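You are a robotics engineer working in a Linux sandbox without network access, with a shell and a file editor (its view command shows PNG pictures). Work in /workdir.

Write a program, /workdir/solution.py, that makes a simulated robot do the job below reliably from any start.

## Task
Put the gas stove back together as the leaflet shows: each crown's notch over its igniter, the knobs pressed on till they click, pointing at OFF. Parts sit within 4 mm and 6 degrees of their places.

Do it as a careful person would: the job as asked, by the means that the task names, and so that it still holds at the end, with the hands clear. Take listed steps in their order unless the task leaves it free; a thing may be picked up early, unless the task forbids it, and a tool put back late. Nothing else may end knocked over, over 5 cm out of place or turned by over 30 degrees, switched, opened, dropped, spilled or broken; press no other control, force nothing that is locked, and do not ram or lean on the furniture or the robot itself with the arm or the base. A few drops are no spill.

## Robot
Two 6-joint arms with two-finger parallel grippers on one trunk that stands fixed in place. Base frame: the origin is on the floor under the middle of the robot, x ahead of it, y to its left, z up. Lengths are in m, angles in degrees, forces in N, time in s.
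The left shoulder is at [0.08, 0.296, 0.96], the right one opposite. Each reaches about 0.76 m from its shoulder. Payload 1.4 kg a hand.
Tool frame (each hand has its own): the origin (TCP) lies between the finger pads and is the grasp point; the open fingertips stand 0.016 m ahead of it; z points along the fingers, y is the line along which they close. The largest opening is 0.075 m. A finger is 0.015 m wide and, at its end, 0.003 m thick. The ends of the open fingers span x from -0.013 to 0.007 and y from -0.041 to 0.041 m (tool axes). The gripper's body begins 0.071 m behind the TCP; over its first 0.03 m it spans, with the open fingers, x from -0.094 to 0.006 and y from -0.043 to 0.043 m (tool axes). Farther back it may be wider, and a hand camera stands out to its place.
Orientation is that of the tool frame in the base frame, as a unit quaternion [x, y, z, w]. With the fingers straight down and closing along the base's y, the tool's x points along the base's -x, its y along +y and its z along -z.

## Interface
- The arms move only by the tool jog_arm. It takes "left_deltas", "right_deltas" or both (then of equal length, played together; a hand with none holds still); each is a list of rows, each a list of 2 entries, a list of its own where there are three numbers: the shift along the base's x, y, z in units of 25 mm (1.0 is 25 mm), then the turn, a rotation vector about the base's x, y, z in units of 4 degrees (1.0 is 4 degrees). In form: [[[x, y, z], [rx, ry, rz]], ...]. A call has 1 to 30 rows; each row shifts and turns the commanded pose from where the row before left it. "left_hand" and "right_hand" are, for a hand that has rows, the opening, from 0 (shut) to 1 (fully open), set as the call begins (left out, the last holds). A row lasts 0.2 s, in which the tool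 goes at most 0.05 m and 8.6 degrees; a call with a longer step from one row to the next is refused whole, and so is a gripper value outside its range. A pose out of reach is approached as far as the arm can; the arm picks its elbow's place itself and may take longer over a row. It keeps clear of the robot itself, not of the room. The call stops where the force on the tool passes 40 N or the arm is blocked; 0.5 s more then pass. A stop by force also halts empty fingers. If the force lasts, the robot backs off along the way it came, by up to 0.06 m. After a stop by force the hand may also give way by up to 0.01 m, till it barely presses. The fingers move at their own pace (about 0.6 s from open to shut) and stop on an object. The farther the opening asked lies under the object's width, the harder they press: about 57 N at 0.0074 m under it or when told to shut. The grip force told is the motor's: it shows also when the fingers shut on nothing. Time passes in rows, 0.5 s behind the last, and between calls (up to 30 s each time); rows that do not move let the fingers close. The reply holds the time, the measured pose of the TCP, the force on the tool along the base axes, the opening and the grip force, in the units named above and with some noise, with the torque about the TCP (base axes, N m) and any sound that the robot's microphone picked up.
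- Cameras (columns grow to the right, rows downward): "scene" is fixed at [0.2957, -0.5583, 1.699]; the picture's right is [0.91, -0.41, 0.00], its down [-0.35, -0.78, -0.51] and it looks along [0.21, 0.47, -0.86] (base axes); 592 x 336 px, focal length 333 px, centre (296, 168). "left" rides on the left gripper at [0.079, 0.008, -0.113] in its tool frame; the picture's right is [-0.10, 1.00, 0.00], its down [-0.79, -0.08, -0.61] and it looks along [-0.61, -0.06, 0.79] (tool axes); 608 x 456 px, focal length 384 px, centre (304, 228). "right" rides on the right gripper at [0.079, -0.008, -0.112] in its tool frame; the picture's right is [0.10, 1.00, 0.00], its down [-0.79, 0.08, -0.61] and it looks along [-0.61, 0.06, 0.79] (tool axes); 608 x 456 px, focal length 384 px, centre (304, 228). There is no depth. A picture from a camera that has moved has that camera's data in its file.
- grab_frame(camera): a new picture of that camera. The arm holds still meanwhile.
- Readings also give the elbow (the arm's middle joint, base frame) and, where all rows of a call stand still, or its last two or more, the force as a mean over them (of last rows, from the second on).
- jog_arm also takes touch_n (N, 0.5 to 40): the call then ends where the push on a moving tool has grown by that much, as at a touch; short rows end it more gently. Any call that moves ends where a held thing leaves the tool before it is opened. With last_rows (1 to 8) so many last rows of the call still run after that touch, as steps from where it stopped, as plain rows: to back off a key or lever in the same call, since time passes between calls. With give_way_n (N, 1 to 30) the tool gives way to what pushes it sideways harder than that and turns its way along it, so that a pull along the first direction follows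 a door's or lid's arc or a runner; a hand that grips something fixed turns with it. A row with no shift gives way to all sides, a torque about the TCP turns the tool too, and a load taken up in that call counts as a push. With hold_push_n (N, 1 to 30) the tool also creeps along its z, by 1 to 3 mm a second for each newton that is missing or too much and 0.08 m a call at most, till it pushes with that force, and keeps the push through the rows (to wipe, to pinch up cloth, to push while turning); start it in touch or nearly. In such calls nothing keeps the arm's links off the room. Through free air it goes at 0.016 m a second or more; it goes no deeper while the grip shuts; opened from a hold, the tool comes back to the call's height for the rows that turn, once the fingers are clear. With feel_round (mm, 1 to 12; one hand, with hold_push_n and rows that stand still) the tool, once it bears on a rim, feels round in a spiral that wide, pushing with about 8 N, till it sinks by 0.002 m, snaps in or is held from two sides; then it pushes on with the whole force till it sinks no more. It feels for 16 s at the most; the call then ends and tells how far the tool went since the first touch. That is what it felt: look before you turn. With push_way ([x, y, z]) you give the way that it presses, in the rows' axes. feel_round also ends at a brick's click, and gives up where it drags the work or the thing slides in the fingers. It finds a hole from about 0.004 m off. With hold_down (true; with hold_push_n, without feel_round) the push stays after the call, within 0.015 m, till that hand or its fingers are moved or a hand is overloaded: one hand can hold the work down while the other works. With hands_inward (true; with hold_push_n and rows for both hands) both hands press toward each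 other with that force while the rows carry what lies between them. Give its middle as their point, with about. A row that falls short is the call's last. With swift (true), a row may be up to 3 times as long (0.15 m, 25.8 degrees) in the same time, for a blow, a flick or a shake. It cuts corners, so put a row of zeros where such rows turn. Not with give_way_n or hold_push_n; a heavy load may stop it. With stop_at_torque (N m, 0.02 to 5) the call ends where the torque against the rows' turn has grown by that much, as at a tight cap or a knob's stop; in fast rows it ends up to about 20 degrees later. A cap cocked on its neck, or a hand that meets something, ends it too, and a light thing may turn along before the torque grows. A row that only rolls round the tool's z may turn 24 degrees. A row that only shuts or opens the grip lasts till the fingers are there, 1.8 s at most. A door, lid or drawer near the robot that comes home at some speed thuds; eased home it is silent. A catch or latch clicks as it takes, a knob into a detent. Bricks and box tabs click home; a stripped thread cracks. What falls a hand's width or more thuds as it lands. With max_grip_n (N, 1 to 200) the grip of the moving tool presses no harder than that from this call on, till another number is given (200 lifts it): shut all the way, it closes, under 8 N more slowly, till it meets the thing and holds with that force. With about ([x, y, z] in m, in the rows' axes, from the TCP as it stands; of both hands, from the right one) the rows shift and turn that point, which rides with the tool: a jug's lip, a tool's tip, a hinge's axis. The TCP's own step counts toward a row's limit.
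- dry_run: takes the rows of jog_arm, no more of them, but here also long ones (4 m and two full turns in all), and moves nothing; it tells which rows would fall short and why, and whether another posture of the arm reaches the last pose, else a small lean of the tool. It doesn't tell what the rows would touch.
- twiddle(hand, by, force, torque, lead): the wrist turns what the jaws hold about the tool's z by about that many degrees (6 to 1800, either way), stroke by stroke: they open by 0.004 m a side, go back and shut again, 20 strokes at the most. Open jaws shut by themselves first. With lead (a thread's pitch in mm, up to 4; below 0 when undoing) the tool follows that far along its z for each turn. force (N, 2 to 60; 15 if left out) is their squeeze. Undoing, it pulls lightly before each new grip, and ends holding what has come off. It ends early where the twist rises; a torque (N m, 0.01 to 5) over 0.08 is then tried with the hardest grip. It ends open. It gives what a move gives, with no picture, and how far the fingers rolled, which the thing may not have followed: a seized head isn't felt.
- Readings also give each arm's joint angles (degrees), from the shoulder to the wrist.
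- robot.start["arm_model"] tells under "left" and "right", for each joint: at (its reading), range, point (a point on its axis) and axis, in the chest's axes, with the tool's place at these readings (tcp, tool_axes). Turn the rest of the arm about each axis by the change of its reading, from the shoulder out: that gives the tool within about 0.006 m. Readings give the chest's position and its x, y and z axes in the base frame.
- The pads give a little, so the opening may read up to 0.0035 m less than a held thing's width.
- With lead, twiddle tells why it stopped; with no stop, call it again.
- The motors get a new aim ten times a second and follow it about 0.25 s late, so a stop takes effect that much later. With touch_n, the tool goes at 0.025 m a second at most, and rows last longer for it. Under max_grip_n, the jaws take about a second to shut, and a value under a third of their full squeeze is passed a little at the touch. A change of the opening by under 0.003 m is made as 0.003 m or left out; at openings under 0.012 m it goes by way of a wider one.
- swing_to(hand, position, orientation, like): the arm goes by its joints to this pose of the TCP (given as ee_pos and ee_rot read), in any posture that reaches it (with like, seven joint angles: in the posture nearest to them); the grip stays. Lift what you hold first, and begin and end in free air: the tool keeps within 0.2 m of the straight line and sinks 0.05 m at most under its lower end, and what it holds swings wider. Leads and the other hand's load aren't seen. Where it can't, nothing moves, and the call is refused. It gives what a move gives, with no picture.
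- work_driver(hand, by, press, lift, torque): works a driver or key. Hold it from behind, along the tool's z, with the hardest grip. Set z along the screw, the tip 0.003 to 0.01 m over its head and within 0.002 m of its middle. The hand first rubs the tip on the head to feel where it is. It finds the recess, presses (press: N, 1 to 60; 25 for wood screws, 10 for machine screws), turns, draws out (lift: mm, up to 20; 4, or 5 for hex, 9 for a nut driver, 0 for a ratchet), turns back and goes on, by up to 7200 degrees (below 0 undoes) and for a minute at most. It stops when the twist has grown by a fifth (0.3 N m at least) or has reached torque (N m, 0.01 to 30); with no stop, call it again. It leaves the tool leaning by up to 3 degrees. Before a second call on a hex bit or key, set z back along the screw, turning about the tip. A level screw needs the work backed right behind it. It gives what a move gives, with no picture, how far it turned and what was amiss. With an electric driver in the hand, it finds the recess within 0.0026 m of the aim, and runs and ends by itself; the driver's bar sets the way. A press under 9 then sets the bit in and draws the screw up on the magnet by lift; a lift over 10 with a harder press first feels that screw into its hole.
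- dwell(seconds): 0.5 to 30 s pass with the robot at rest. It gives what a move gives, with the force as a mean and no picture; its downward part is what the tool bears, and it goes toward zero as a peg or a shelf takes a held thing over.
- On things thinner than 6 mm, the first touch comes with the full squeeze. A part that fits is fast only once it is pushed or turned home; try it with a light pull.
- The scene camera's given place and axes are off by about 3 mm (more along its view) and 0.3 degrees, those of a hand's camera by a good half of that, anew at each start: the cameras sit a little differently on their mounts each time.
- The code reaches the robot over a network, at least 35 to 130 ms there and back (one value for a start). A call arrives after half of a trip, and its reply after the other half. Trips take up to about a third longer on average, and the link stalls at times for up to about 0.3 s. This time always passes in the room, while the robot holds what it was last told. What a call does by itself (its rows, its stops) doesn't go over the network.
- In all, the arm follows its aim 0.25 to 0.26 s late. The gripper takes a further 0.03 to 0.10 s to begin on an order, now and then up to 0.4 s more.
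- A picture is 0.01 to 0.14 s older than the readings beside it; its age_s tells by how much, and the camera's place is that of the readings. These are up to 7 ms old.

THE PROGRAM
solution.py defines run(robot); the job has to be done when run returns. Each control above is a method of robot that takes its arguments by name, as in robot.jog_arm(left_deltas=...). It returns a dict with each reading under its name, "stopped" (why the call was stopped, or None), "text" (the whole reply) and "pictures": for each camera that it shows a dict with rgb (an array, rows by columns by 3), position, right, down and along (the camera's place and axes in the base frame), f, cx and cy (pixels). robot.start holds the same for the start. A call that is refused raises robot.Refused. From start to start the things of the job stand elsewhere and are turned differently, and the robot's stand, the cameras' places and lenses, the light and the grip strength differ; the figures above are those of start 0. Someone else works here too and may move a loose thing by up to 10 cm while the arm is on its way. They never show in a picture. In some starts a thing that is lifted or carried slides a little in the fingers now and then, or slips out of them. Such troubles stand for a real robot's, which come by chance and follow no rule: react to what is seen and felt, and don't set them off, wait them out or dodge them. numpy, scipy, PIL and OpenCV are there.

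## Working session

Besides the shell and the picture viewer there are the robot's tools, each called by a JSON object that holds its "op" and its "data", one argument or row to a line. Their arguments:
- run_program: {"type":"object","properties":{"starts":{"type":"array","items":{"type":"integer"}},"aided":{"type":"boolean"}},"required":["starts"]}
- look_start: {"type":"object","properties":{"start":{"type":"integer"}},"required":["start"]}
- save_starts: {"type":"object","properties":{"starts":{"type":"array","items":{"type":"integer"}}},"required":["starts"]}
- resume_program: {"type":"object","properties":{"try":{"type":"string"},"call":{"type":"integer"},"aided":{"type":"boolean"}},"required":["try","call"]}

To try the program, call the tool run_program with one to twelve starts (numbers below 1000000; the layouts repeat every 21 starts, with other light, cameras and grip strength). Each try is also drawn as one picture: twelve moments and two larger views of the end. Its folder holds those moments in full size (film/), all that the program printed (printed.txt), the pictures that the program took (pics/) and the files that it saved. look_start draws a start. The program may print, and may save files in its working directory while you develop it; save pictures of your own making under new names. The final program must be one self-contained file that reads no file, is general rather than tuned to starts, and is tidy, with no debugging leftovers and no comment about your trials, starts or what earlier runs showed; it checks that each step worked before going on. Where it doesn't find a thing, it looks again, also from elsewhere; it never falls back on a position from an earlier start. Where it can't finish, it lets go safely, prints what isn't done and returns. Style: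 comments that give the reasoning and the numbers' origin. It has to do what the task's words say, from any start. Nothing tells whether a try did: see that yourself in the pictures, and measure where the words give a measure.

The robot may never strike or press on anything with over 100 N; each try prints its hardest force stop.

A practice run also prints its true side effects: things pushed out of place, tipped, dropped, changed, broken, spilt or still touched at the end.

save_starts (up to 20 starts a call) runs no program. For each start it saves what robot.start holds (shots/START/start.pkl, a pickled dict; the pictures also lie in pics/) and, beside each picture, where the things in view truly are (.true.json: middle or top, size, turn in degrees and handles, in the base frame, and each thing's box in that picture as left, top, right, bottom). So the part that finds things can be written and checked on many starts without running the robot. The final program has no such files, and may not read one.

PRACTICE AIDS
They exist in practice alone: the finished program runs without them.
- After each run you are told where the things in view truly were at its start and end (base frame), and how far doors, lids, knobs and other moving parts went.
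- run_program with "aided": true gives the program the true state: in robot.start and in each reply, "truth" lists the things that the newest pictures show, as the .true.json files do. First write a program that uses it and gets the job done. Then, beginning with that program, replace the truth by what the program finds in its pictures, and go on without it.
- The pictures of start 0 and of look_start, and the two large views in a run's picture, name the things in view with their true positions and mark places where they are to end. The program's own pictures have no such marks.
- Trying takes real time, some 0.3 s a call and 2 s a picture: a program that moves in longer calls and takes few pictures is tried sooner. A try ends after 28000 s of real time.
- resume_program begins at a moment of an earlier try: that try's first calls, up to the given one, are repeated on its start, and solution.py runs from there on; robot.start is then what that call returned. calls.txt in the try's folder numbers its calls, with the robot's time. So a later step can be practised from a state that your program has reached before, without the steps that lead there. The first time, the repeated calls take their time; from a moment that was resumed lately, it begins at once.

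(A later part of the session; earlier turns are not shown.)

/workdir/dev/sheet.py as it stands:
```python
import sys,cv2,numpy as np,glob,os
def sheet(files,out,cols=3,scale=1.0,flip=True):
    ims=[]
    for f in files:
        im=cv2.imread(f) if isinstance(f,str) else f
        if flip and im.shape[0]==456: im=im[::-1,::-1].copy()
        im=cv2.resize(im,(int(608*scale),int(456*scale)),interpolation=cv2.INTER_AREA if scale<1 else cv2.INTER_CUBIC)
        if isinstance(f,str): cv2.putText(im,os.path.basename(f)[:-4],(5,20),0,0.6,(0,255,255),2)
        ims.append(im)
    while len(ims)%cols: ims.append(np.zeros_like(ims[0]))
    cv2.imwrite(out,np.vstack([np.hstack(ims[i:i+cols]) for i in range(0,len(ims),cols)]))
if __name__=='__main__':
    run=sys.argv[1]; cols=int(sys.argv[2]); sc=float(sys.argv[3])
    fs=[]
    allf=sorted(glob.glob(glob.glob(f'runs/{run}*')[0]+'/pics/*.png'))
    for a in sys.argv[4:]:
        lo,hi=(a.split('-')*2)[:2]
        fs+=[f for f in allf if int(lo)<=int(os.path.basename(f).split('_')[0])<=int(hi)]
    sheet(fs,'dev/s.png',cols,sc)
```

{"op": "run_program", "data": {
  "starts": [31,32,33,34,35],
  "aided": false
}}

```text
start 31: the program ran to its end; ended at 1373 s after 781 calls; force stops 0; side effects: none; picture: runs/026_start31/film.png
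truly, at the start (base frame, m): gas stove middle [0.665, -0.059, 0.776], turned -86.0 degrees; large burner crown middle [0.467, 0.104, 0.751], turned -72.0 degrees; large burner cap middle [0.466, -0.052, 0.746], turned -114.0 degrees; square pan support middle [0.759, 0.266, 0.762], turned 160.0 degrees; small burner crown middle [0.468, -0.406, 0.751], turned -138.0 degrees; small burner cap middle [0.538, -0.505, 0.746], turned -171.0 degrees; square pan support middle [0.457, 0.251, 0.762], turned -15.0 degrees; medium burner crown middle [0.431, -0.314, 0.751], turned 10.0 degrees; medium burner cap middle [0.478, -0.205, 0.746], turned 81.0 degrees; square pan support middle [0.668, -0.458, 0.762], turned 61.0 degrees; control knob middle [0.39, 0.119, 0.751], turned 175.0 degrees; control knob middle [0.439, -0.14, 0.751], turned -8.0 degrees; control knob middle [0.511, 0.441, 0.751], turned 41.0 degrees
truly, at the end (base frame, m): gas stove middle [0.665, -0.059, 0.776], turned -86.0 degrees; large burner crown middle [0.677, 0.078, 0.805], turned -86.0 degrees; large burner cap middle [0.677, 0.08, 0.816], turned -88.0 degrees; square pan support middle [0.686, -0.059, 0.814], turned 94.0 degrees; small burner crown middle [0.686, -0.057, 0.805], turned -86.0 degrees; small burner cap middle [0.686, -0.056, 0.816], turned -127.0 degrees; square pan support middle [0.676, 0.077, 0.814], turned 4.0 degrees; medium burner crown middle [0.697, -0.191, 0.805], turned -86.0 degrees; medium burner cap middle [0.696, -0.192, 0.816], turned 60.0 degrees; square pan support middle [0.696, -0.192, 0.814], turned 94.0 degrees; control knob middle [0.567, 0.069, 0.812], turned -86.0 degrees; control knob middle [0.586, -0.2, 0.812], turned -86.0 degrees; control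 knob middle [0.577, -0.066, 0.812], turned -86.0 degrees
The small crown is not where it was.
The medium cap slipped out.
The stove is put together.

start 32: the program ran to its end; ended at 1401 s after 739 calls; force stops 0; side effects: none; picture: runs/026_start32/film.png
truly, at the start (base frame, m): gas stove middle [0.613, -0.013, 0.776], turned -91.0 degrees; large burner crown middle [0.38, 0.069, 0.751], turned 38.0 degrees; large burner cap middle [0.384, -0.082, 0.746], turned -151.0 degrees; square pan support middle [0.698, 0.396, 0.762], turned -59.0 degrees; small burner crown middle [0.491, -0.399, 0.751], turned 127.0 degrees; small burner cap middle [0.341, -0.252, 0.746], turned -81.0 degrees; square pan support middle [0.491, 0.412, 0.762], turned -101.0 degrees; medium burner crown middle [0.438, -0.289, 0.751], turned 37.0 degrees; medium burner cap middle [0.371, -0.437, 0.746], turned -108.0 degrees; square pan support middle [0.644, -0.353, 0.762], turned 51.0 degrees; control knob middle [0.395, 0.282, 0.751], turned 92.0 degrees; control knob middle [0.434, -0.165, 0.751], turned -20.0 degrees; control knob middle [0.421, 0.167, 0.751], turned -174.0 degrees
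truly, at the end (base frame, m): gas stove middle [0.613, -0.013, 0.776], turned -91.0 degrees; large burner crown middle [0.636, 0.122, 0.805], turned -90.0 degrees; large burner cap middle [0.637, 0.123, 0.816], turned -68.0 degrees; square pan support middle [0.634, -0.012, 0.814], turned -91.0 degrees; small burner crown middle [0.635, -0.015, 0.805], turned -92.0 degrees; small burner cap middle [0.634, -0.015, 0.816], turned -113.0 degrees; square pan support middle [0.636, 0.121, 0.814], turned -91.0 degrees; medium burner crown middle [0.633, -0.147, 0.805], turned -91.0 degrees; medium burner cap middle [0.632, -0.147, 0.816], turned -66.0 degrees; square pan support middle [0.632, -0.15, 0.814], turned 89.0 degrees; control knob middle [0.525, -0.012, 0.812], turned -90.0 degrees; control knob middle [0.523, -0.147, 0.812], turned -91.0 degrees; control knob middle [0.527, 0.123, 0.812], turned -91.0 degrees
The stove is put together.

start 33: the program ran to its end; ended at 1375 s after 775 calls; force stops 0; side effects: none; picture: runs/026_start33/film.png
truly, at the start (base frame, m): gas stove middle [0.588, -0.12, 0.776], turned -90.0 degrees; large burner crown middle [0.383, 0.05, 0.751], turned -10.0 degrees; large burner cap middle [0.401, -0.151, 0.746], turned -86.0 degrees; square pan support middle [0.662, 0.248, 0.762], turned -58.0 degrees; small burner crown middle [0.504, -0.476, 0.751], turned -52.0 degrees; small burner cap middle [0.404, -0.456, 0.746], turned -37.0 degrees; square pan support middle [0.459, 0.193, 0.762], turned -97.0 degrees; medium burner crown middle [0.396, -0.361, 0.751], turned 91.0 degrees; medium burner cap middle [0.496, -0.387, 0.746], turned 133.0 degrees; square pan support middle [0.638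, -0.422, 0.762], turned 0.0 degrees; control knob middle [0.349, 0.147, 0.751], turned -100.0 degrees; control knob middle [0.41, -0.243, 0.751], turned -170.0 degrees; control knob middle [0.526, 0.303, 0.751], turned -16.0 degrees
truly, at the end (base frame, m): gas stove middle [0.588, -0.12, 0.776], turned -90.0 degrees; large burner crown middle [0.61, 0.014, 0.805], turned -90.0 degrees; large burner cap middle [0.61, 0.014, 0.816], turned -105.0 degrees; square pan support middle [0.609, -0.121, 0.814], turned 90.0 degrees; small burner crown middle [0.61, -0.119, 0.805], turned -90.0 degrees; small burner cap middle [0.609, -0.119, 0.816], turned 13.0 degrees; square pan support middle [0.61, 0.016, 0.814], turned -90.0 degrees; medium burner crown middle [0.609, -0.255, 0.805], turned -90.0 degrees; medium burner cap middle [0.608, -0.254, 0.816], turned 118.0 degrees; square pan support middle [0.609, -0.256, 0.814], turned 0.0 degrees; control knob middle [0.501, 0.016, 0.812], turned -91.0 degrees; control knob middle [0.499, -0.254, 0.812], turned -90.0 degrees; control knob middle [0.5, -0.119, 0.812], turned -90.0 degrees
The stove is put together.

start 34: the program ran to its end; ended at 1340 s after 767 calls; force stops 0; side effects: none; picture: runs/026_start34/film.png
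truly, at the start (base frame, m): gas stove middle [0.603, -0.017, 0.776], turned -95.0 degrees; large burner crown middle [0.41, 0.077, 0.751], turned -75.0 degrees; large burner cap middle [0.389, -0.014, 0.746], turned -67.0 degrees; square pan support middle [0.592, 0.283, 0.762], turned -86.0 degrees; small burner crown middle [0.44, -0.407, 0.751], turned -162.0 degrees; small burner cap middle [0.553, -0.314, 0.746], turned -125.0 degrees; square pan support middle [0.606, 0.45, 0.762], turned 35.0 degrees; medium burner crown middle [0.47, -0.317, 0.751], turned -26.0 degrees; medium burner cap middle [0.411, -0.103, 0.746], turned 121.0 degrees; square pan support middle [0.553, -0.47, 0.762], turned -164.0 degrees; control knob middle [0.415, 0.214, 0.751], turned -16.0 degrees; control knob middle [0.4, -0.245, 0.751], turned -157.0 degrees; control knob middle [0.467, 0.313, 0.751], turned 28.0 degrees
truly, at the end (base frame, m): gas stove middle [0.604, -0.017, 0.776], turned -95.0 degrees; large burner crown middle [0.636, 0.117, 0.805], turned -94.0 degrees; large burner cap middle [0.635, 0.117, 0.816], turned -23.0 degrees; square pan support middle [0.635, 0.115, 0.814], turned -95.0 degrees; small burner crown middle [0.625, -0.02, 0.805], turned -94.0 degrees; small burner cap middle [0.626, -0.021, 0.816], turned -90.0 degrees; square pan support middle [0.625, -0.019, 0.814], turned -5.0 degrees; medium burner crown middle [0.614, -0.153, 0.805], turned -95.0 degrees; medium burner cap middle [0.613, -0.154, 0.816], turned 107.0 degrees; square pan support middle [0.614, -0.153, 0.814], turned 175.0 degrees; control knob middle [0.526, 0.125, 0.812], turned -95.0 degrees; control knob middle [0.515, -0.009, 0.812], turned -94.0 degrees; control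 knob middle [0.504, -0.144, 0.812], turned -95.0 degrees
The small cap slipped out.
The stove is put together.

start 35: the program ran to its end; ended at 1360 s after 757 calls; force stops 0; side effects: none; picture: runs/026_start35/film.png
truly, at the start (base frame, m): gas stove middle [0.598, -0.095, 0.776], turned -96.0 degrees; large burner crown middle [0.394, 0.004, 0.751], turned 33.0 degrees; large burner cap middle [0.377, -0.122, 0.746], turned 131.0 degrees; square pan support middle [0.614, 0.215, 0.762], turned -115.0 degrees; small burner crown middle [0.52, -0.473, 0.751], turned -89.0 degrees; small burner cap middle [0.435, -0.41, 0.746], turned 62.0 degrees; square pan support middle [0.434, 0.245, 0.762], turned -47.0 degrees; medium burner crown middle [0.548, -0.375, 0.751], turned 48.0 degrees; medium burner cap middle [0.364, -0.236, 0.746], turned 33.0 degrees; square pan support middle [0.686, -0.517, 0.762], turned -9.0 degrees; control knob middle [0.382, 0.108, 0.751], turned 17.0 degrees; control knob middle [0.401, -0.328, 0.751], turned -11.0 degrees; control knob middle [0.406, 0.385, 0.751], turned -78.0 degrees
truly, at the end (base frame, m): gas stove middle [0.598, -0.095, 0.776], turned -96.0 degrees; large burner crown middle [0.632, 0.037, 0.805], turned -96.0 degrees; large burner cap middle [0.633, 0.038, 0.816], turned 101.0 degrees; square pan support middle [0.632, 0.037, 0.814], turned -95.0 degrees; small burner crown middle [0.619, -0.098, 0.805], turned -96.0 degrees; small burner cap middle [0.618, -0.097, 0.816], turned 106.0 degrees; square pan support middle [0.619, -0.098, 0.814], turned -96.0 degrees; medium burner crown middle [0.606, -0.231, 0.805], turned -96.0 degrees; medium burner cap middle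 [0.606, -0.232, 0.816], turned 28.0 degrees; square pan support middle [0.607, -0.232, 0.814], turned -5.0 degrees; control knob middle [0.51, -0.087, 0.812], turned -96.0 degrees; control knob middle [0.497, -0.221, 0.812], turned -96.0 degrees; control knob middle [0.523, 0.047, 0.812], turned -96.0 degrees
The medium crown slipped out.
The stove is put together.
```

```bash
cd /workdir; ls runs/026_start31; ls dev; cat dev/lib.py | head -80
```

```text
calls.txt
film
film.png
pics
printed.txt
solution.py
G.pkl
askew.py
ba0.py
before_wrap.py
body.py
build.py
c1.py
c2.py
c3.py
c4.py
c5.py
c6.py
crop.py
det_017_start0.pkl
det_017_start10.pkl
det_017_start3.pkl
det_017_start8.pkl
det_018_start13.pkl
det_018_start16.pkl
det_018_start19.pkl
det_018_start20.pkl
det_019_start15.pkl
det_019_start22.pkl
det_019_start23.pkl
det_019_start25.pkl
det_019_start26.pkl
det_019_start29.pkl
det_020_start15.pkl
det_020_start8.pkl
drop.py
final_1.py
final_2.py
fing.py
fits.pkl
force.py
kin.py
lay.png
lay.py
lib.py
m1.py
m2.py
moves.pkl
off.py
ov.py
ov.txt
ov0.png
ov18.png
ov2.py
ov9.png
p1.py
p1a.txt
p1b.txt
p1c.txt
p2.py
p3.py
rect.npy
s.png
s2.png
sCap.png
sCrown.png
sKnob.png
sSupport.png
sh2.py
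sheet.py
show.py
src_017
src_019
src_before_recovery
src_before_turn
steps.py
stiff.py
sub.py
sum.py
t1.py
t2.py
t3.py
t4.py
t5.py
t6.py
t7.py
tail.py
trace.py
u1.py
u10.py
u11.py
u12.py
u13.py
u14.py
u15.py
u16.py
u17.py
u18.py
u19.py
u19b.py
u2.py
u20.py
u3.py
u4.py
u5.py
u6.py
u7.py
u8.py
u9.py
v0.py
v1.py
v2.py
w1.py
w2.py
w3.py
w4.py
w5.py
w6.py
w7.py
w8.py
w9.py
x1.py
x1d.py
x2.py
x3.py
x4.py
xlib.py
y1.py
y1.txt
y2.py
y2a.txt
y2b.txt
y3.py
y4.py
y5.py
y6.py
y7.py
y8.py
y9.py
z1.py
z2.py
z3.py
import glob,pickle,json,sys,os,time
_src=''.join(open(f).read() for f in sorted(glob.glob('/workdir/src/[a-y]_*.py')))
exec(compile(_src,'all.py','exec'))
np.set_printoptions(linewidth=200,suppress=True)
sys.path.insert(0,'/workdir/dev')
from sheet import sheet
class Fake:
    def __init__(s,start): s.start=start
def load(run):
    run=glob.glob(f'/workdir/runs/{run}*')[0]
    L=pickle.load(open(run+'/log.pkl','rb'))
    files=sorted(glob.glob(run+'/pics/*.png'),key=lambda f:int(os.path.basename(f).split('_')[0])); it=iter([f for f in files if not os.path.basename(f).startswith('000_')])
    for i,(n,a,r) in enumerate(L):
        for c,p in (r.get('pictures') or {}).items():
            if 'rgb' not in p: p['file']=next(it,None) if i else f'{run}/pics/000_{c}.png'
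    return L
def pic(p):
    if 'rgb' in p: return p
    return dict(p,rgb=cv2.imread(p['file'])[:,:,::-1])
def views(run):
    L=load(run); st=dict(L[0][2]); st['pictures']={c:pic(p) for c,p in st['pictures'].items()}
    rb=Fake(st); arms={h:Arm(rb,h) for h in('left','right')}; out=[]
    for i,(n,a,r) in enumerate(L):
        if 'left_ee_pos' in r:
            for A in arms.values(): A.note(r)
        if n=='grab_frame' and a['camera']!='scene':
            h=a['camera']; v=View(pic(r["pictures"][h]),arms[h]); v.i=i; v.truth=r.get('truth'); out.append(v)
    return L,arms,out
def draw(v,fits,mask=False,gamma=1):
    im=(255*(v.rgb[:,:,::-1]/255)**gamma).astype(np.uint8).copy()
    if mask: im[v.mask>0]=im[v.mask>0]//2+np.uint8([60,0,0])
    for r in fits:
        if r is None or not r.seen: continue
        for p,g in zip(v.project(apply(r.T,r.points)),r.good): cv2.circle(im,tuple((p*16).round().astype(int).tolist()),12,(0,255,0) if g else (0,0,255),-1,cv2.LINE_AA,4)
    return im
def zoom(v,r,size=360,gamma=0.6,pad=1.25,label=None,T=None,model=None):
    if T is None and not r.seen: return np.zeros((size,size,3),np.uint8)
    if T is None: T,P,good=r.T,r.points,r.good
    else: P=model.edges(inv(T)[:3,3])[:,:3]; good=np.ones(len(P),bool)
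    uv=v.project(apply(T,P)); c=(uv.min(0)+uv.max(0))/2; w=np.ptp(uv,axis=0).max()*pad+6; k=size/w
    M=np.array([[-k,0,size/2+k*c[0]],[0,-k,size/2+k*c[1]]])
    im=cv2.warpAffine((255*(v.rgb[:,:,::-1]/255)**gamma).astype(np.uint8),M,(size,size),flags=cv2.INTER_CUBIC)
    for p,g in zip(uv@M[:,:2].T+M[:,2],good): cv2.circle(im,tuple((p*16).round().astype(int).tolist()),18,(0,255,0) if g else (0,0,255),-1,cv2.LINE_AA,4)
    if label: cv2.putText(im,label,(4,16),0,0.5,(0,255,255),1)
    return im
def grid(ims,cols,out='/workdir/dev/s.png'):
    ims=list(ims)
    while len(ims)%cols: ims.append(np.zeros_like(ims[0]))
    cv2.imwrite(out,np.vstack([np.hstack(ims[i:i+cols]) for i in range(0,len(ims),cols)]))
def true_stove(truth):
    t=[t for t in truth if t['name']=='gas stove'][0]
    return level(*t['centre'][:2],0.796,t['yaw'])@shift(y=-0.0125)
def all_truth(s):
    th=[]
    for c in ['scene','left','right']:
        for t in json.load(open(f'/workdir/shots/{s%21}/pics/000_{c}.true.json'))['things']:
            if not any(t['centre']==u['centre'] for u in th): th.append(t)
    return th
def kind_of(name):
    if 'support' in name: return SUPPORT
    if 'knob' in name: return KNOB
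    for k in KINDS:
        if k.name==name.replace(' burner',''): return k
def true_part(t): return level(*t['centre'][:2],t['foot_top_z'][0],t['yaw'])
def track(L,A):
    """(index, commanded pose, read pose) for each jog of this arm"""
    A.note(L[0][2]); C=A.reading.copy(); out=[]
    for i,(n,a,r) in enumerate(L):
        if n=='jog_arm' and A.name+'_deltas' in a:
            for d,w in a[A.name+'_deltas']:
                C=pose(Rotation.from_rotvec(np.array(w)*4,degrees=True)*Rotation.from_matrix(C[:3,:3]),C[:3,3]+np.array(d)*0.025)
            A.note(r); out.append((i,C,A.reading))
    return out
def refine(items,D,keys,rounds=4,reaches=(6,4,2.5,2),prior=3.0):
    """items: (view, model, T0, sigma); refines the dims D[keys] (mm)"""
    D0=dict(D)
    for it in range(rounds):
        H=np.eye(len(keys))/prior**2; g=np.array([D0[k]-D[k] for k in keys])/prior**2; F=[]
        for v,m,T0,sig in items:
            f=Fit(v,m,T0,sig,reaches); F.append(f)
```

View /workdir/runs/026_start31/film.png

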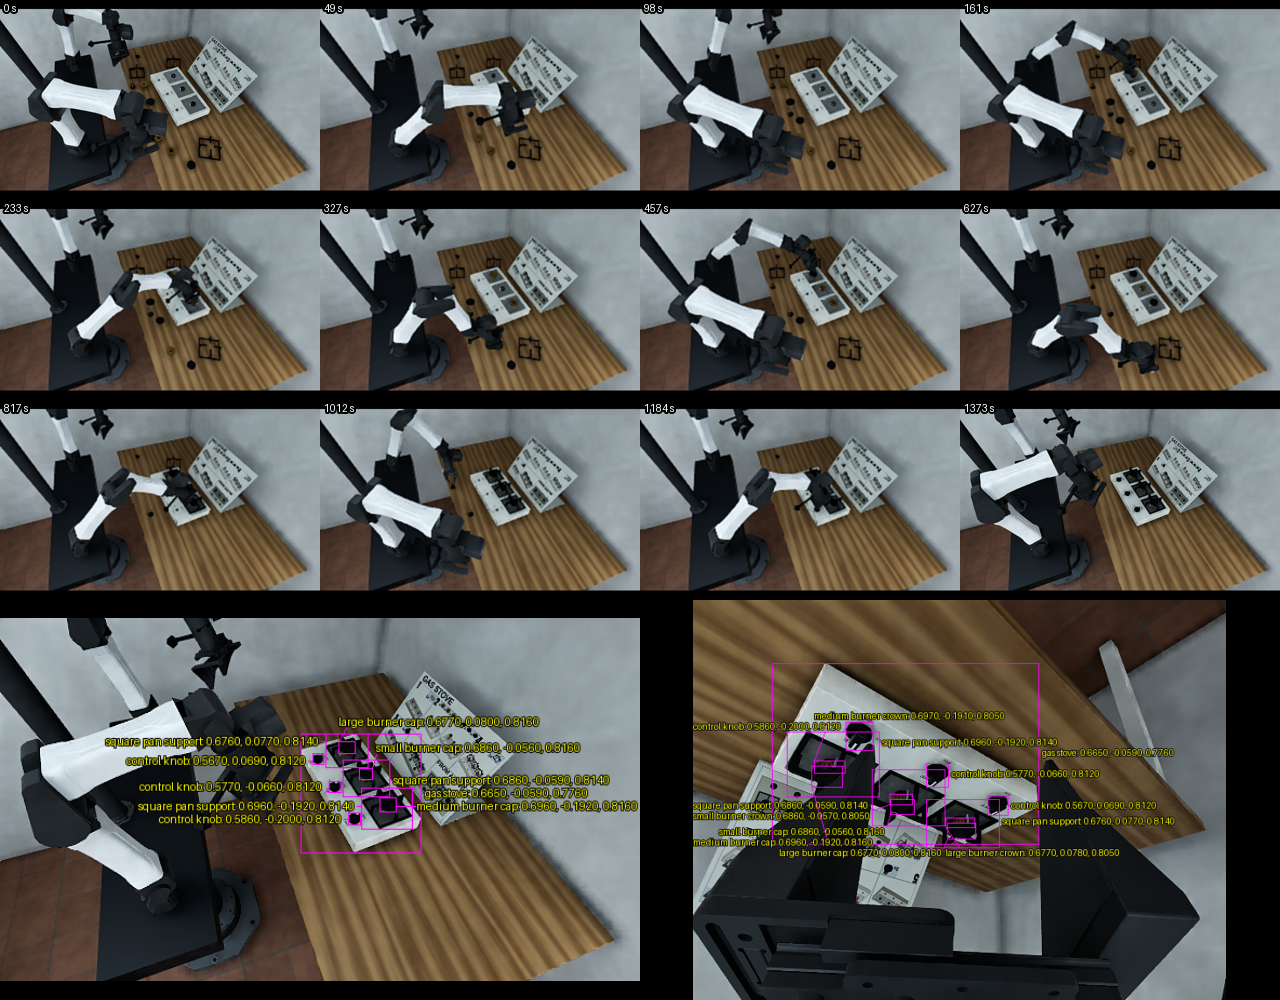

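```bash
mkdir -p /workdir/dev/ends; cd /workdir/dev; cat > judge.py <<'EOF'
"""Measures the end poses told after a run against the task's limits. Lines: start: x y yaw | kind x y z yaw ; ..."""
import sys,numpy as np
COL={'L':-135,'S':0,'M':135}
Zs={'crown':805,'cap':816,'sup':814,'knob':812}
for line in open(sys.argv[1]):
    if not line.strip(): continue
    name,rest=line.split(':'); head,rest=rest.split('|'); sx,sy,syaw=map(float,head.split())
    c,s=np.cos(np.radians(syaw)),np.sin(np.radians(syaw)); worst=[0,0,0]; used=set()
    for item in rest.split(';'):
        k,x,y,z,yaw=item.split(); x,y,z,yaw=map(float,(x,y,z,yaw))
        u,v=c*(x-sx)+s*(y-sy),-s*(x-sx)+c*(y-sy)
        kind=k.lstrip('LSM'); col=COL[k[0]] if k[0] in COL else min(COL.values(),key=lambda a:abs(a-u)); used.add((kind,col))
        d=np.hypot(u-col,v-(-88.2 if kind=='knob' else 21.7)); per={'sup':90}.get(kind,360)
        a=0 if kind=='cap' else abs((yaw-syaw+per/2)%per-per/2)
        worst=np.maximum(worst,[d,abs(z-Zs[kind]),a])
    print(name,'seats filled',len(used),'worst: %.1f mm sideways, %.0f mm height, %.0f deg'%tuple(worst),'OK' if len(used)==12 and np.hypot(*worst[:2])<4 and worst[2]<6 else 'FAIL')
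EOF
cat > ends/026.txt <<'EOF'
31: 665 -59 -86 | Lcrown 677 78 805 -86; Lcap 677 80 816 0; sup 686 -59 814 94; Scrown 686 -57 805 -86; Scap 686 -56 816 0; sup 676 77 814 4; Mcrown 697 -191 805 -86; Mcap 696 -192 816 0; sup 696 -192 814 94; knob 567 69 812 -86; knob 586 -200 812 -86; knob 577 -66 812 -86
32: 613 -13 -91 | Lcrown 636 122 805 -90; Lcap 637 123 816 0; sup 634 -12 814 -91; Scrown 635 -15 805 -92; Scap 634 -15 816 0; sup 636 121 814 -91; Mcrown 633 -147 805 -91; Mcap 632 -147 816 0; sup 632 -150 814 89; knob 525 -12 812 -90; knob 523 -147 812 -91; knob 527 123 812 -91
33: 588 -120 -90 | Lcrown 610 14 805 -90; Lcap 610 14 816 0; sup 609 -121 814 90; Scrown 610 -119 805 -90; Scap 609 -119 816 0; sup 610 16 814 -90; Mcrown 609 -255 805 -90; Mcap 608 -254 816 0; sup 609 -256 814 0; knob 501 16 812 -91; knob 499 -254 812 -90; knob 500 -119 812 -90
34: 604 -17 -95 | Lcrown 636 117 805 -94; Lcap 635 117 816 0; sup 635 115 814 -95; Scrown 625 -20 805 -94; Scap 626 -21 816 0; sup 625 -19 814 -5; Mcrown 614 -153 805 -95; Mcap 613 -154 816 0; sup 614 -153 814 175; knob 526 125 812 -95; knob 515 -9 812 -94; knob 504 -144 812 -95
35: 598 -95 -96 | Lcrown 632 37 805 -96; Lcap 633 38 816 0; sup 632 37 814 -95; Scrown 619 -98 805 -96; Scap 618 -97 816 0; sup 619 -98 814 -96; Mcrown 606 -231 805 -96; Mcap 606 -232 816 0; sup 607 -232 814 -5; knob 510 -87 812 -96; knob 497 -221 812 -96; knob 523 47 812 -96
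EOF
python3 judge.py ends/026.txt; cd ..; cat dev/trace.py dev/drop.py dev/tail.py; cat dev/c5.py dev/c4.py; ls -la /tmp/cap_*.pkl
```

```text
31 seats filled 12 worst: 2.8 mm sideways, 0 mm height, 0 deg OK
32 seats filled 12 worst: 1.8 mm sideways, 0 mm height, 1 deg OK
33 seats filled 12 worst: 2.0 mm sideways, 0 mm height, 1 deg OK
34 seats filled 12 worst: 2.8 mm sideways, 0 mm height, 1 deg OK
35 seats filled 12 worst: 2.0 mm sideways, 0 mm height, 1 deg OK

# ---- dev trace
_TXT=[]
def say(*a):
    _TXT.append('[%d] '%(len(LOG.log)-1)+' '.join(str(x) for x in a))
def _f(T): return '(%.1f %.1f %.1f | %.1f %.1f %.1f)'%(*(T[:3,3]*1000),*np.degrees(to_twist(T)[3:]))
def _wrap(cls,name,after=None,before=None):
    f=getattr(cls,name)
    def g(*a,**k):
        b=before(*a,**k) if before else None
        r=f(*a,**k)
        if after: after(r,b,*a,**k)
        return r
    setattr(cls,name,g)
def _state(job):
    LOG.notes.append(('cal',job.stove,{A.name:(A.errors.copy(),A.mount) for A in job.arms},len(LOG.log)-1))
_wrap(Job,'find_stove',lambda r,b,job:(_state(job),say('stove',_f(job.stove),[(p.kind.name[:9],round(p.merit,2)) for p in job.loose],len(job.loose))))
_wrap(Job,'secure',None,lambda job,kind,column:say('== secure',kind.name,column))
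_wrap(Job,'mount',None,lambda job,kind,column:say('== mount',kind.name,column))
def _pick_b(job,part,m): _INS['n']=0; say('pick',m.arm.name,'lean %.0f'%np.degrees(np.arccos(-m.grip[2,2])),_f(part.T),'clarity %.2f cost %.0f'%(part.clarity,m.cost),'askew %.0f'%yaw_of(m.approach@inv(m.grip)),'q',m.arm.joints(part.T@m.approach).round())
_wrap(Job,'pick',lambda r,b,job,part,m:say('picked',_f(m.grip@m.arm.held),'gap',m.arm.gap),_pick_b)
_LASTFIT=[]
_wrap(Fit,'__init__',lambda r,b,f,view,model,T,*a,**k:(_LASTFIT.append(f),_LASTFIT.__delitem__(slice(0,-12))))
_wrap(Arm,'look',lambda v,b,arm:setattr(v,'i',len(LOG.log)-1))
def _refit(r,T0,job,view,part,*a,**k):
    sh=r or max(f.share for f in _LASTFIT[-2:]); say('  refit',bool(r),'%.2f'%sh,_f(inv(T0)@part.T)); LOG.notes.append(('fit',view.i,part.kind.name,inv(view.camera)@T0,inv(view.camera)@part.T,sh))
_wrap(Job,'refit',_refit,lambda job,view,part,*a,**k:part.T)
_INS={}
def _sin(r,b,job,view,load,last=None):
    f=max(_LASTFIT[-4:],key=lambda f:f.share); P=level(*load.T[:3,3],yaw_of(job.stove))
    say('  stove %.2f %d'%(f.share,f.seen),_f(inv(P)@r@P)); LOG.notes.append(('fit',view.i,'stove',inv(view.camera)@job.stove,f.T,f.share))
    if last is not None: _INS['fix']=r; _INS['n']+=1; _aim(view.arm)
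_wrap(Job,'correction',_sin)
def _sl(r,b,job,arm):
    if _INS.get('n')==2: _INS['n']=0; _aim(arm)
_wrap(Job,'sight_load',_sl)
def _low(r,b,arm,T,**k):
    P=shift(*T[:3,3]); say('  lower %.1f'%(r*1000),'calls',len(LOG.log)-1-b,_f(inv(P)@arm.pose@inv(T)@P),'F',arm.force)
_wrap(Arm,'lower',_low,lambda *a,**k:len(LOG.log)-1)
def _play(r,b,arm,*a,**k):
    if not r and not arm.reply['stopped']: say('  !! reach')
    if 'heard' in arm.reply: say('  heard',arm.reply['heard'],'F',arm.force)
_wrap(Arm,'note',lambda r,b,arm,reply:reply.get('stopped') and say('  !! stop',reply['stopped'][:70]))
_wrap(Arm,'play',_play)
_wrap(Job,'check',lambda r,b,job,part,c:say('check',part.kind.name,r,_f(inv(job.seat(part.kind,c))@part.T),'aimed',_f(inv(job.seat(part.kind,c))@b)),lambda job,part,c:part.T)
_wrap(Job,'find_fallen',lambda r,b,job,part:say('fallen',part.kind.name,_f(b),'->',r and _f(r.T)),lambda job,part:part.T)
_wrap(Job,'put_back',None,lambda job,arm,kind:say('put back',bool(arm.load)))
_wrap(Arm,'relax',lambda r,b,arm:say('  relaxed F',arm.force))
_ff=fit_fallen
def fit_fallen(view,kind,*a):
    r=_ff(view,kind,*a); say('  fallen fit %.2f %.2f clar %.2f'%(r.share,r.in_view,r.clarity),_f(view.camera@r.T)); LOG.notes.append(('fit',view.i,kind.name,r.T,r.T,r.share)); return r
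def _aim(arm):
    r=_INS['fix']@_INS['seat']; H=turn(Z,yaw_of(arm.pose@turn(Y,180))); P=shift(*r[:3,3])@H; say('  aim: part off',_f(inv(P)@arm.load.T@inv(r)@P))
_wrap(Job,'insert',None,lambda job,arm,seat:_INS.update(n=0,seat=seat) or say('insert q',arm.joints(seat@inv(arm.held)).round()))
_wrap(Job,'set_down',None,lambda job,arm,spot:say('set down',_f(spot)))
_wrap(Arm,'press',lambda r,b,arm,n:say('  press',n,'F',arm.force,_f(inv(shift(*b[:3,3]))@arm.pose@inv(b)@shift(*b[:3,3]))),lambda arm,n:arm.pose)
_wrap(Arm,'rise',lambda r,b,arm,n:say('  rise',_f(inv(shift(*b[:3,3]))@arm.pose@inv(b)@shift(*b[:3,3]))),lambda arm,n:arm.pose)
_run0=run
def run(robot):
    try: _run0(robot)
    finally: open('trace.txt','w').write('\n'.join(_TXT)+'\n')

# ---- dev: lets parts fall at random points of a carry, and goes on after a part is given up
import random as _rnd
_DROP={'when':None,'left':0}
def _truth(kind):
    key='support' if kind is SUPPORT else 'knob' if kind is KNOB else kind.name.replace(' ',' burner ')
    return [([round(c*1000) for c in t['centre']],t['yaw'],[round(z*1000) for z in t['foot_top_z']]) for t in (LOG.truth or []) if key in t['name']]
_mount1=Job.mount
def _mount(job,kind,column):
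    _DROP['left']=_rnd.choice([1,1,1,2,0]) if kind in CROWNS else _rnd.choice([1,1,0])
    if kind in CAPS and (CROWNS[column],column) not in job.seated: return
    try: _mount1(job,kind,column)
    except GiveUp as r: print('GAVE UP',r); say('!! GAVE UP',r)
Job.mount=_mount
_secure1=Job.secure
Job.secure=lambda job,kind,column: (kind,column) in job.seated and _secure1(job,kind,column)
_pick1=Job.pick
def _pick(job,part,m):
    _DROP['when']=_rnd.choice(['rise','travel','travel','travel']) if _DROP['left'] else None
    return _pick1(job,part,m)
Job.pick=_pick
_play1=Arm.play
def _play2(arm,path,opening=None,rest=1,**o):
    w=_DROP['when']
    if arm.load and w and len(path)>4 and (np.array(path)[-1,2,3]-np.array(path)[0,2,3]>.02 if w=='rise' else len(path)>18):
        _DROP['when']=None; _DROP['left']-=1; path=np.array(path); k=_rnd.randint(2,len(path)-2 if w=='rise' else int(.62*len(path)))
        _play1(arm,path[:k+1],rest=0); load,arm.load=arm.load,None
        say('  DROP',load.kind.name,w,k,len(path),_f(load.T))
        _play1(arm,path[k:k+3],min(OPEN,load.kind.width+.01),rest=0); load.T=arm.pose@arm.held
        _play1(arm,[arm.reading],0,rest=4)
        raise Upset('was dropped')
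    return _play1(arm,path,opening,rest,**o)
Arm.play=_play2
_wrap(Job,'find_fallen',lambda r,b,job,part:say('   truth',_truth(part.kind)))


# ---- dev harness
import pickle as _pk, traceback as _tb
class _Log:
    def __init__(s,r): s._r=r; s.start=r.start; s.Refused=r.Refused; s.log=[('start',{},s._thin(r.start))]; s.notes=[]; s.truth=r.start.get('truth')
    def _thin(s,r):
        r=dict(r)
        if r.get('pictures'): r['pictures']={c:{k:v for k,v in p.items() if k!='rgb'} for c,p in r['pictures'].items()}
        return r
    def __getattr__(s,n):
        def f(**k):
            r=getattr(s._r,n)(**k); s.log.append((n,k,s._thin(r))); s.truth=r.get('truth',s.truth); return r
        return f
_run=run
def run(robot):
    global LOG
    LOG=_Log(robot)
    try: _run(LOG)
    except Exception: print(_tb.format_exc())
    finally:
        _pk.dump(LOG.log,open('log.pkl','wb')); _pk.dump(LOG.notes,open('notes.pkl','wb'))
exec(open('/workdir/dev/lib.py').read())
run=sys.argv[1]
L,arms,V,S,N=job_views(run); out=[]
for i,v in V.items():
    for m,T0,T,sh in v.fits:
        if m in CAPS and sh>0.5 and v.brassiness(T,m)<.11:
            tt=[t['tilt'] for t in v.truth or [] if kind_of(t['name']) is m]
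            eye=inv(T)[:3,3]; c=v.project(apply(T,[(0,0,m.height)]))[0].round().astype(int)
            if not v.clear(c[None])[0]: continue
            out.append(dict(run=run,i=i,kind=m.name,T=T,flip=bool(tt and tt[0]>150),rgb=v.rgb.astype(np.uint8),mask=v.mask,f=v.focal,centre=v.centre))
for o in out: o['rgb']=cv2.imencode('.png',o['rgb'])[1]; o['mask']=cv2.imencode('.png',o['mask'])[1]
pickle.dump(out,open(f'/tmp/cap_{run}.pkl','wb')); print(run,len(out),sum(o['flip'] for o in out))
exec(open('/workdir/dev/lib.py').read())
# c4.py RUN:kindname:from:to ... zooms on the first fit of that kind in each picture (no overlay)
ims=[]
for a in sys.argv[3:]:
    run,name,lo,hi=a.split(':'); L,arms,V,S,N=job_views(run); k=model_of(name.replace('_',' ')); s=int(run.split('start')[1]); W=S@inv(true_stove(all_truth(s)))
    for i in range(int(lo),int(hi)+1):
        if i not in V: continue
        v=V[i]; tt=[t for t in v.truth or [] if kind_of(t['name']) is k]
        if not tt: continue
        t=max(tt,key=lambda t:t['tilt']); p=apply(inv(v.camera)@W,[t['centre']])[0]; c=v.project(p); size=int(sys.argv[2]); kk=size/(v.focal*3*k.radius/p[2])
        M=np.array([[-kk,0,size/2+kk*c[0]],[0,-kk,size/2+kk*c[1]]])
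        im=cv2.warpAffine((255*(v.rgb[:,:,::-1]/255)**.6).astype(np.uint8),M,(size,size),flags=cv2.INTER_CUBIC); cv2.putText(im,'%d t%d'%(i,t['tilt']),(4,16),0,.5,(0,255,255),1); ims.append(im)
    del L,V
grid(ims,int(sys.argv[1]))
-rw-r--r-- 1 agent agent  7679558 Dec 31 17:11 /tmp/cap_018_start13.pkl
-rw-r--r-- 1 agent agent 10661540 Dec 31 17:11 /tmp/cap_018_start15.pkl
-rw-r--r-- 1 agent agent  8960548 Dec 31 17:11 /tmp/cap_018_start19.pkl
-rw-r--r-- 1 agent agent  9166816 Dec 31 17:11 /tmp/cap_018_start20.pkl
-rw-r--r-- 1 agent agent  7325494 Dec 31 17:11 /tmp/cap_019_start15.pkl
-rw-r--r-- 1 agent agent  9275923 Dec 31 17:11 /tmp/cap_019_start22.pkl
-rw-r--r-- 1 agent agent 10073947 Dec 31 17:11 /tmp/cap_019_start23.pkl
-rw-r--r-- 1 agent agent  7262202 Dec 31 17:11 /tmp/cap_019_start25.pkl
-rw-r--r-- 1 agent agent  7964815 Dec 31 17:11 /tmp/cap_019_start26.pkl
-rw-r--r-- 1 agent agent  9845671 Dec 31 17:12 /tmp/cap_019_start29.pkl
-rw-r--r-- 1 agent agent 11050924 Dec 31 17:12 /tmp/cap_021_start12.pkl
-rw-r--r-- 1 agent agent 12336770 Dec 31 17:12 /tmp/cap_021_start8.pkl
-rw-r--r-- 1 agent agent  9598341 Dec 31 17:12 /tmp/cap_023_start24.pkl
-rw-r--r-- 1 agent agent 13167599 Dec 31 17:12 /tmp/cap_025_start11.pkl
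-rw-r--r-- 1 agent agent 15809641 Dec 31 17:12 /tmp/cap_025_start2.pkl
-rw-r--r-- 1 agent agent  8378837 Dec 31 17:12 /tmp/cap_025_start5.pkl
-rw-r--r-- 1 agent agent  7814577 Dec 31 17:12 /tmp/cap_025_start9.pkl
```

```bash
cd /workdir; sed -n 80,140p dev/lib.py; OMP_NUM_THREADS=1 timeout 500 python3 dev/c4.py 8 200 025_start2:large_cap:416:470 025_start2:medium_cap:509:560 025_start2:knob:902:917 025_start9:small_crown:237:252 024_start10:knob:1123:1140 024_start10:knob:1221:1240
```

```text
            f=Fit(v,m,T0,sig,reaches); F.append(f)
            if f.share<0.45: continue
            def res(T):
                E=m.edges(inv(T)[:3,3]); uv,n=v.trace(T,E)
                d=norm(f.points[:,None]-E[None,:,:3],axis=2)*1000+3*(1-np.abs(f.normals@n.T)); j=d.argmin(1)
                return ((f.targets-uv[j])*n[j]).sum(1)*np.sign((f.normals*n[j]).sum(1))
            r=res(f.T); Jp=np.array([(r-res(f.T@from_twist(e*h)))/h for e,h in zip(np.eye(6),[2e-5]*3+[2e-4]*3)]).T; Jd=[]
            for k in keys:
                D[k]+=0.02; Jd.append((r-res(f.T))/0.02); D[k]-=0.02
            Jd=np.array(Jd).T; w=f.weight*(np.abs(Jd).max(1)<8)*(np.abs(Jp[:,:3]).max(1)<8000)*(np.abs(Jp[:,3:]).max(1)<800)
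            W=np.diag(sig**-2.); A=Jp.T@(Jp*w[:,None])+W; B=Jp.T@(Jd*w[:,None]); gp=Jp.T@(w*r)+W@to_twist(inv(f.T)@T0)
            H+=Jd.T@(Jd*w[:,None])-B.T@np.linalg.solve(A,B); g+=Jd.T@(w*r)-B.T@np.linalg.solve(A,gp)
        d=np.linalg.solve(H,g)
        for k,x in zip(keys,d): D[k]+=float(np.clip(x,-1.5,1.5))
    print({k:round(D[k],2) for k in keys},'sd',np.sqrt(np.diag(inv(H))).round(2),'share',np.round(np.percentile([f.share for f in F],[0,10,50,90]),2))
    return F
def survey(run,s):
    L,arms,V=views(run); N=pickle.load(open(glob.glob(f'/workdir/runs/{run}*')[0]+'/notes.pkl','rb'))
    _,S,E,M=[n for n in N if n[0]=='cal'][-1]
    for A,e,m in zip(arms.values(),E,M): A.errors=e; A.mount=m
    W=S@inv(true_stove(all_truth(s))); TR=[(kind_of(t['name']),W@true_part(t)) for t in all_truth(s) if kind_of(t['name'])]
    idx=[n[1] for n in N if n[0]=='survey']; V=[v for v in V if v.i in idx]
    for v in V: v.unmask()
    return arms,S,TR,V
def model_of(n): return STOVE if n=='stove' else [k for k in KINDS if k.name==n][0]
def job_views(run):
    L,arms,V=views(run); N=pickle.load(open(glob.glob(f'/workdir/runs/{run}*')[0]+'/notes.pkl','rb'))
    c=[n for n in N if n[0]=='cal'][-1]
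    for h,(e,m) in c[2].items(): arms[h].errors=e; arms[h].mount=m
    for v in V: v.unmask(); v.fits=[(model_of(n[2]),)+n[3:] for n in N if n[0]=='fit' and n[1]==v.i]
    return L,arms,{v.i:v for v in V},c[1],N
def overlay(v,fits=None,scale=1,crop=None,gamma=0.7,r=14):
    im=(255*(v.rgb[:,:,::-1]/255)**gamma).astype(np.uint8); x0,y0,x1,y1=crop or (0,0,608,456)
    im=cv2.resize(im[y0:y1,x0:x1],None,fx=scale,fy=scale,interpolation=cv2.INTER_CUBIC if scale>1 else cv2.INTER_AREA)
    for m,T0,T,sh in (v.fits if fits is None else fits):
        P=apply(T,m.edges(inv(T)[:3,3])[:,:3]); P=P[P[:,2]>.01]; uv=v.project(P); uv=uv[v.clear(uv)]
        for p in (uv-[x0,y0]+.5)*scale-.5: cv2.circle(im,tuple((p*16).round().astype(int).tolist()),r,(255,0,0) if m is STOVE else (0,0,255),-1,cv2.LINE_AA,4)
    cv2.putText(im,str(v.i),(4,16),0,0.55,(0,255,0),2)
    return im
def scatter(sets,size=300,title=''):
    im=np.full((size,size,3),255,np.uint8); P=np.vstack([p for p in sets if len(p)]); lo,hi=P.min(0),P.max(0); hi=hi+1e-9
    f=lambda p:(int(20+(p[0]-lo[0])/(hi[0]-lo[0])*(size-30)),int(size-20-(p[1]-lo[1])/(hi[1]-lo[1])*(size-40)))
    cv2.line(im,f((lo[0],0)),f((hi[0],0)),(200,200,200)); cv2.line(im,f((0,lo[1])),f((0,hi[1])),(200,200,200))
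    for p,c in zip(sets,[(200,120,0),(0,0,220),(0,150,0),(0,0,0),(200,0,200)]):
        for x in p: cv2.circle(im,f(x),2,c,-1)
    cv2.putText(im,'%s x %.2f..%.2f y %.2f..%.2f'%(title,lo[0],hi[0],lo[1],hi[1]),(2,12),0,.38,(0,0,0)); return im
def jac(A,q):
    T=A.forward(q); D=A.forward(q+np.eye(6)*0.01)
    return np.c_[(D[:,:3,3]-T[:3,3]),Rotation.from_matrix(D[:,:3,:3]@T[:3,:3].T).as_rotvec()].T/np.radians(0.01)
class Dims(dict):
    """dict view (mm) on attributes: key -> list of (obj, attr) that move together"""
    def __init__(s,m): s.m=m; dict.__init__(s,{k:getattr(*v[0])*1000 for k,v in m.items()})
    def __setitem__(s,k,x):
        d=(x-s[k])/1000; dict.__setitem__(s,k,x)
        for o,a in s.m[k]: setattr(o,a,getattr(o,a)+d)
```

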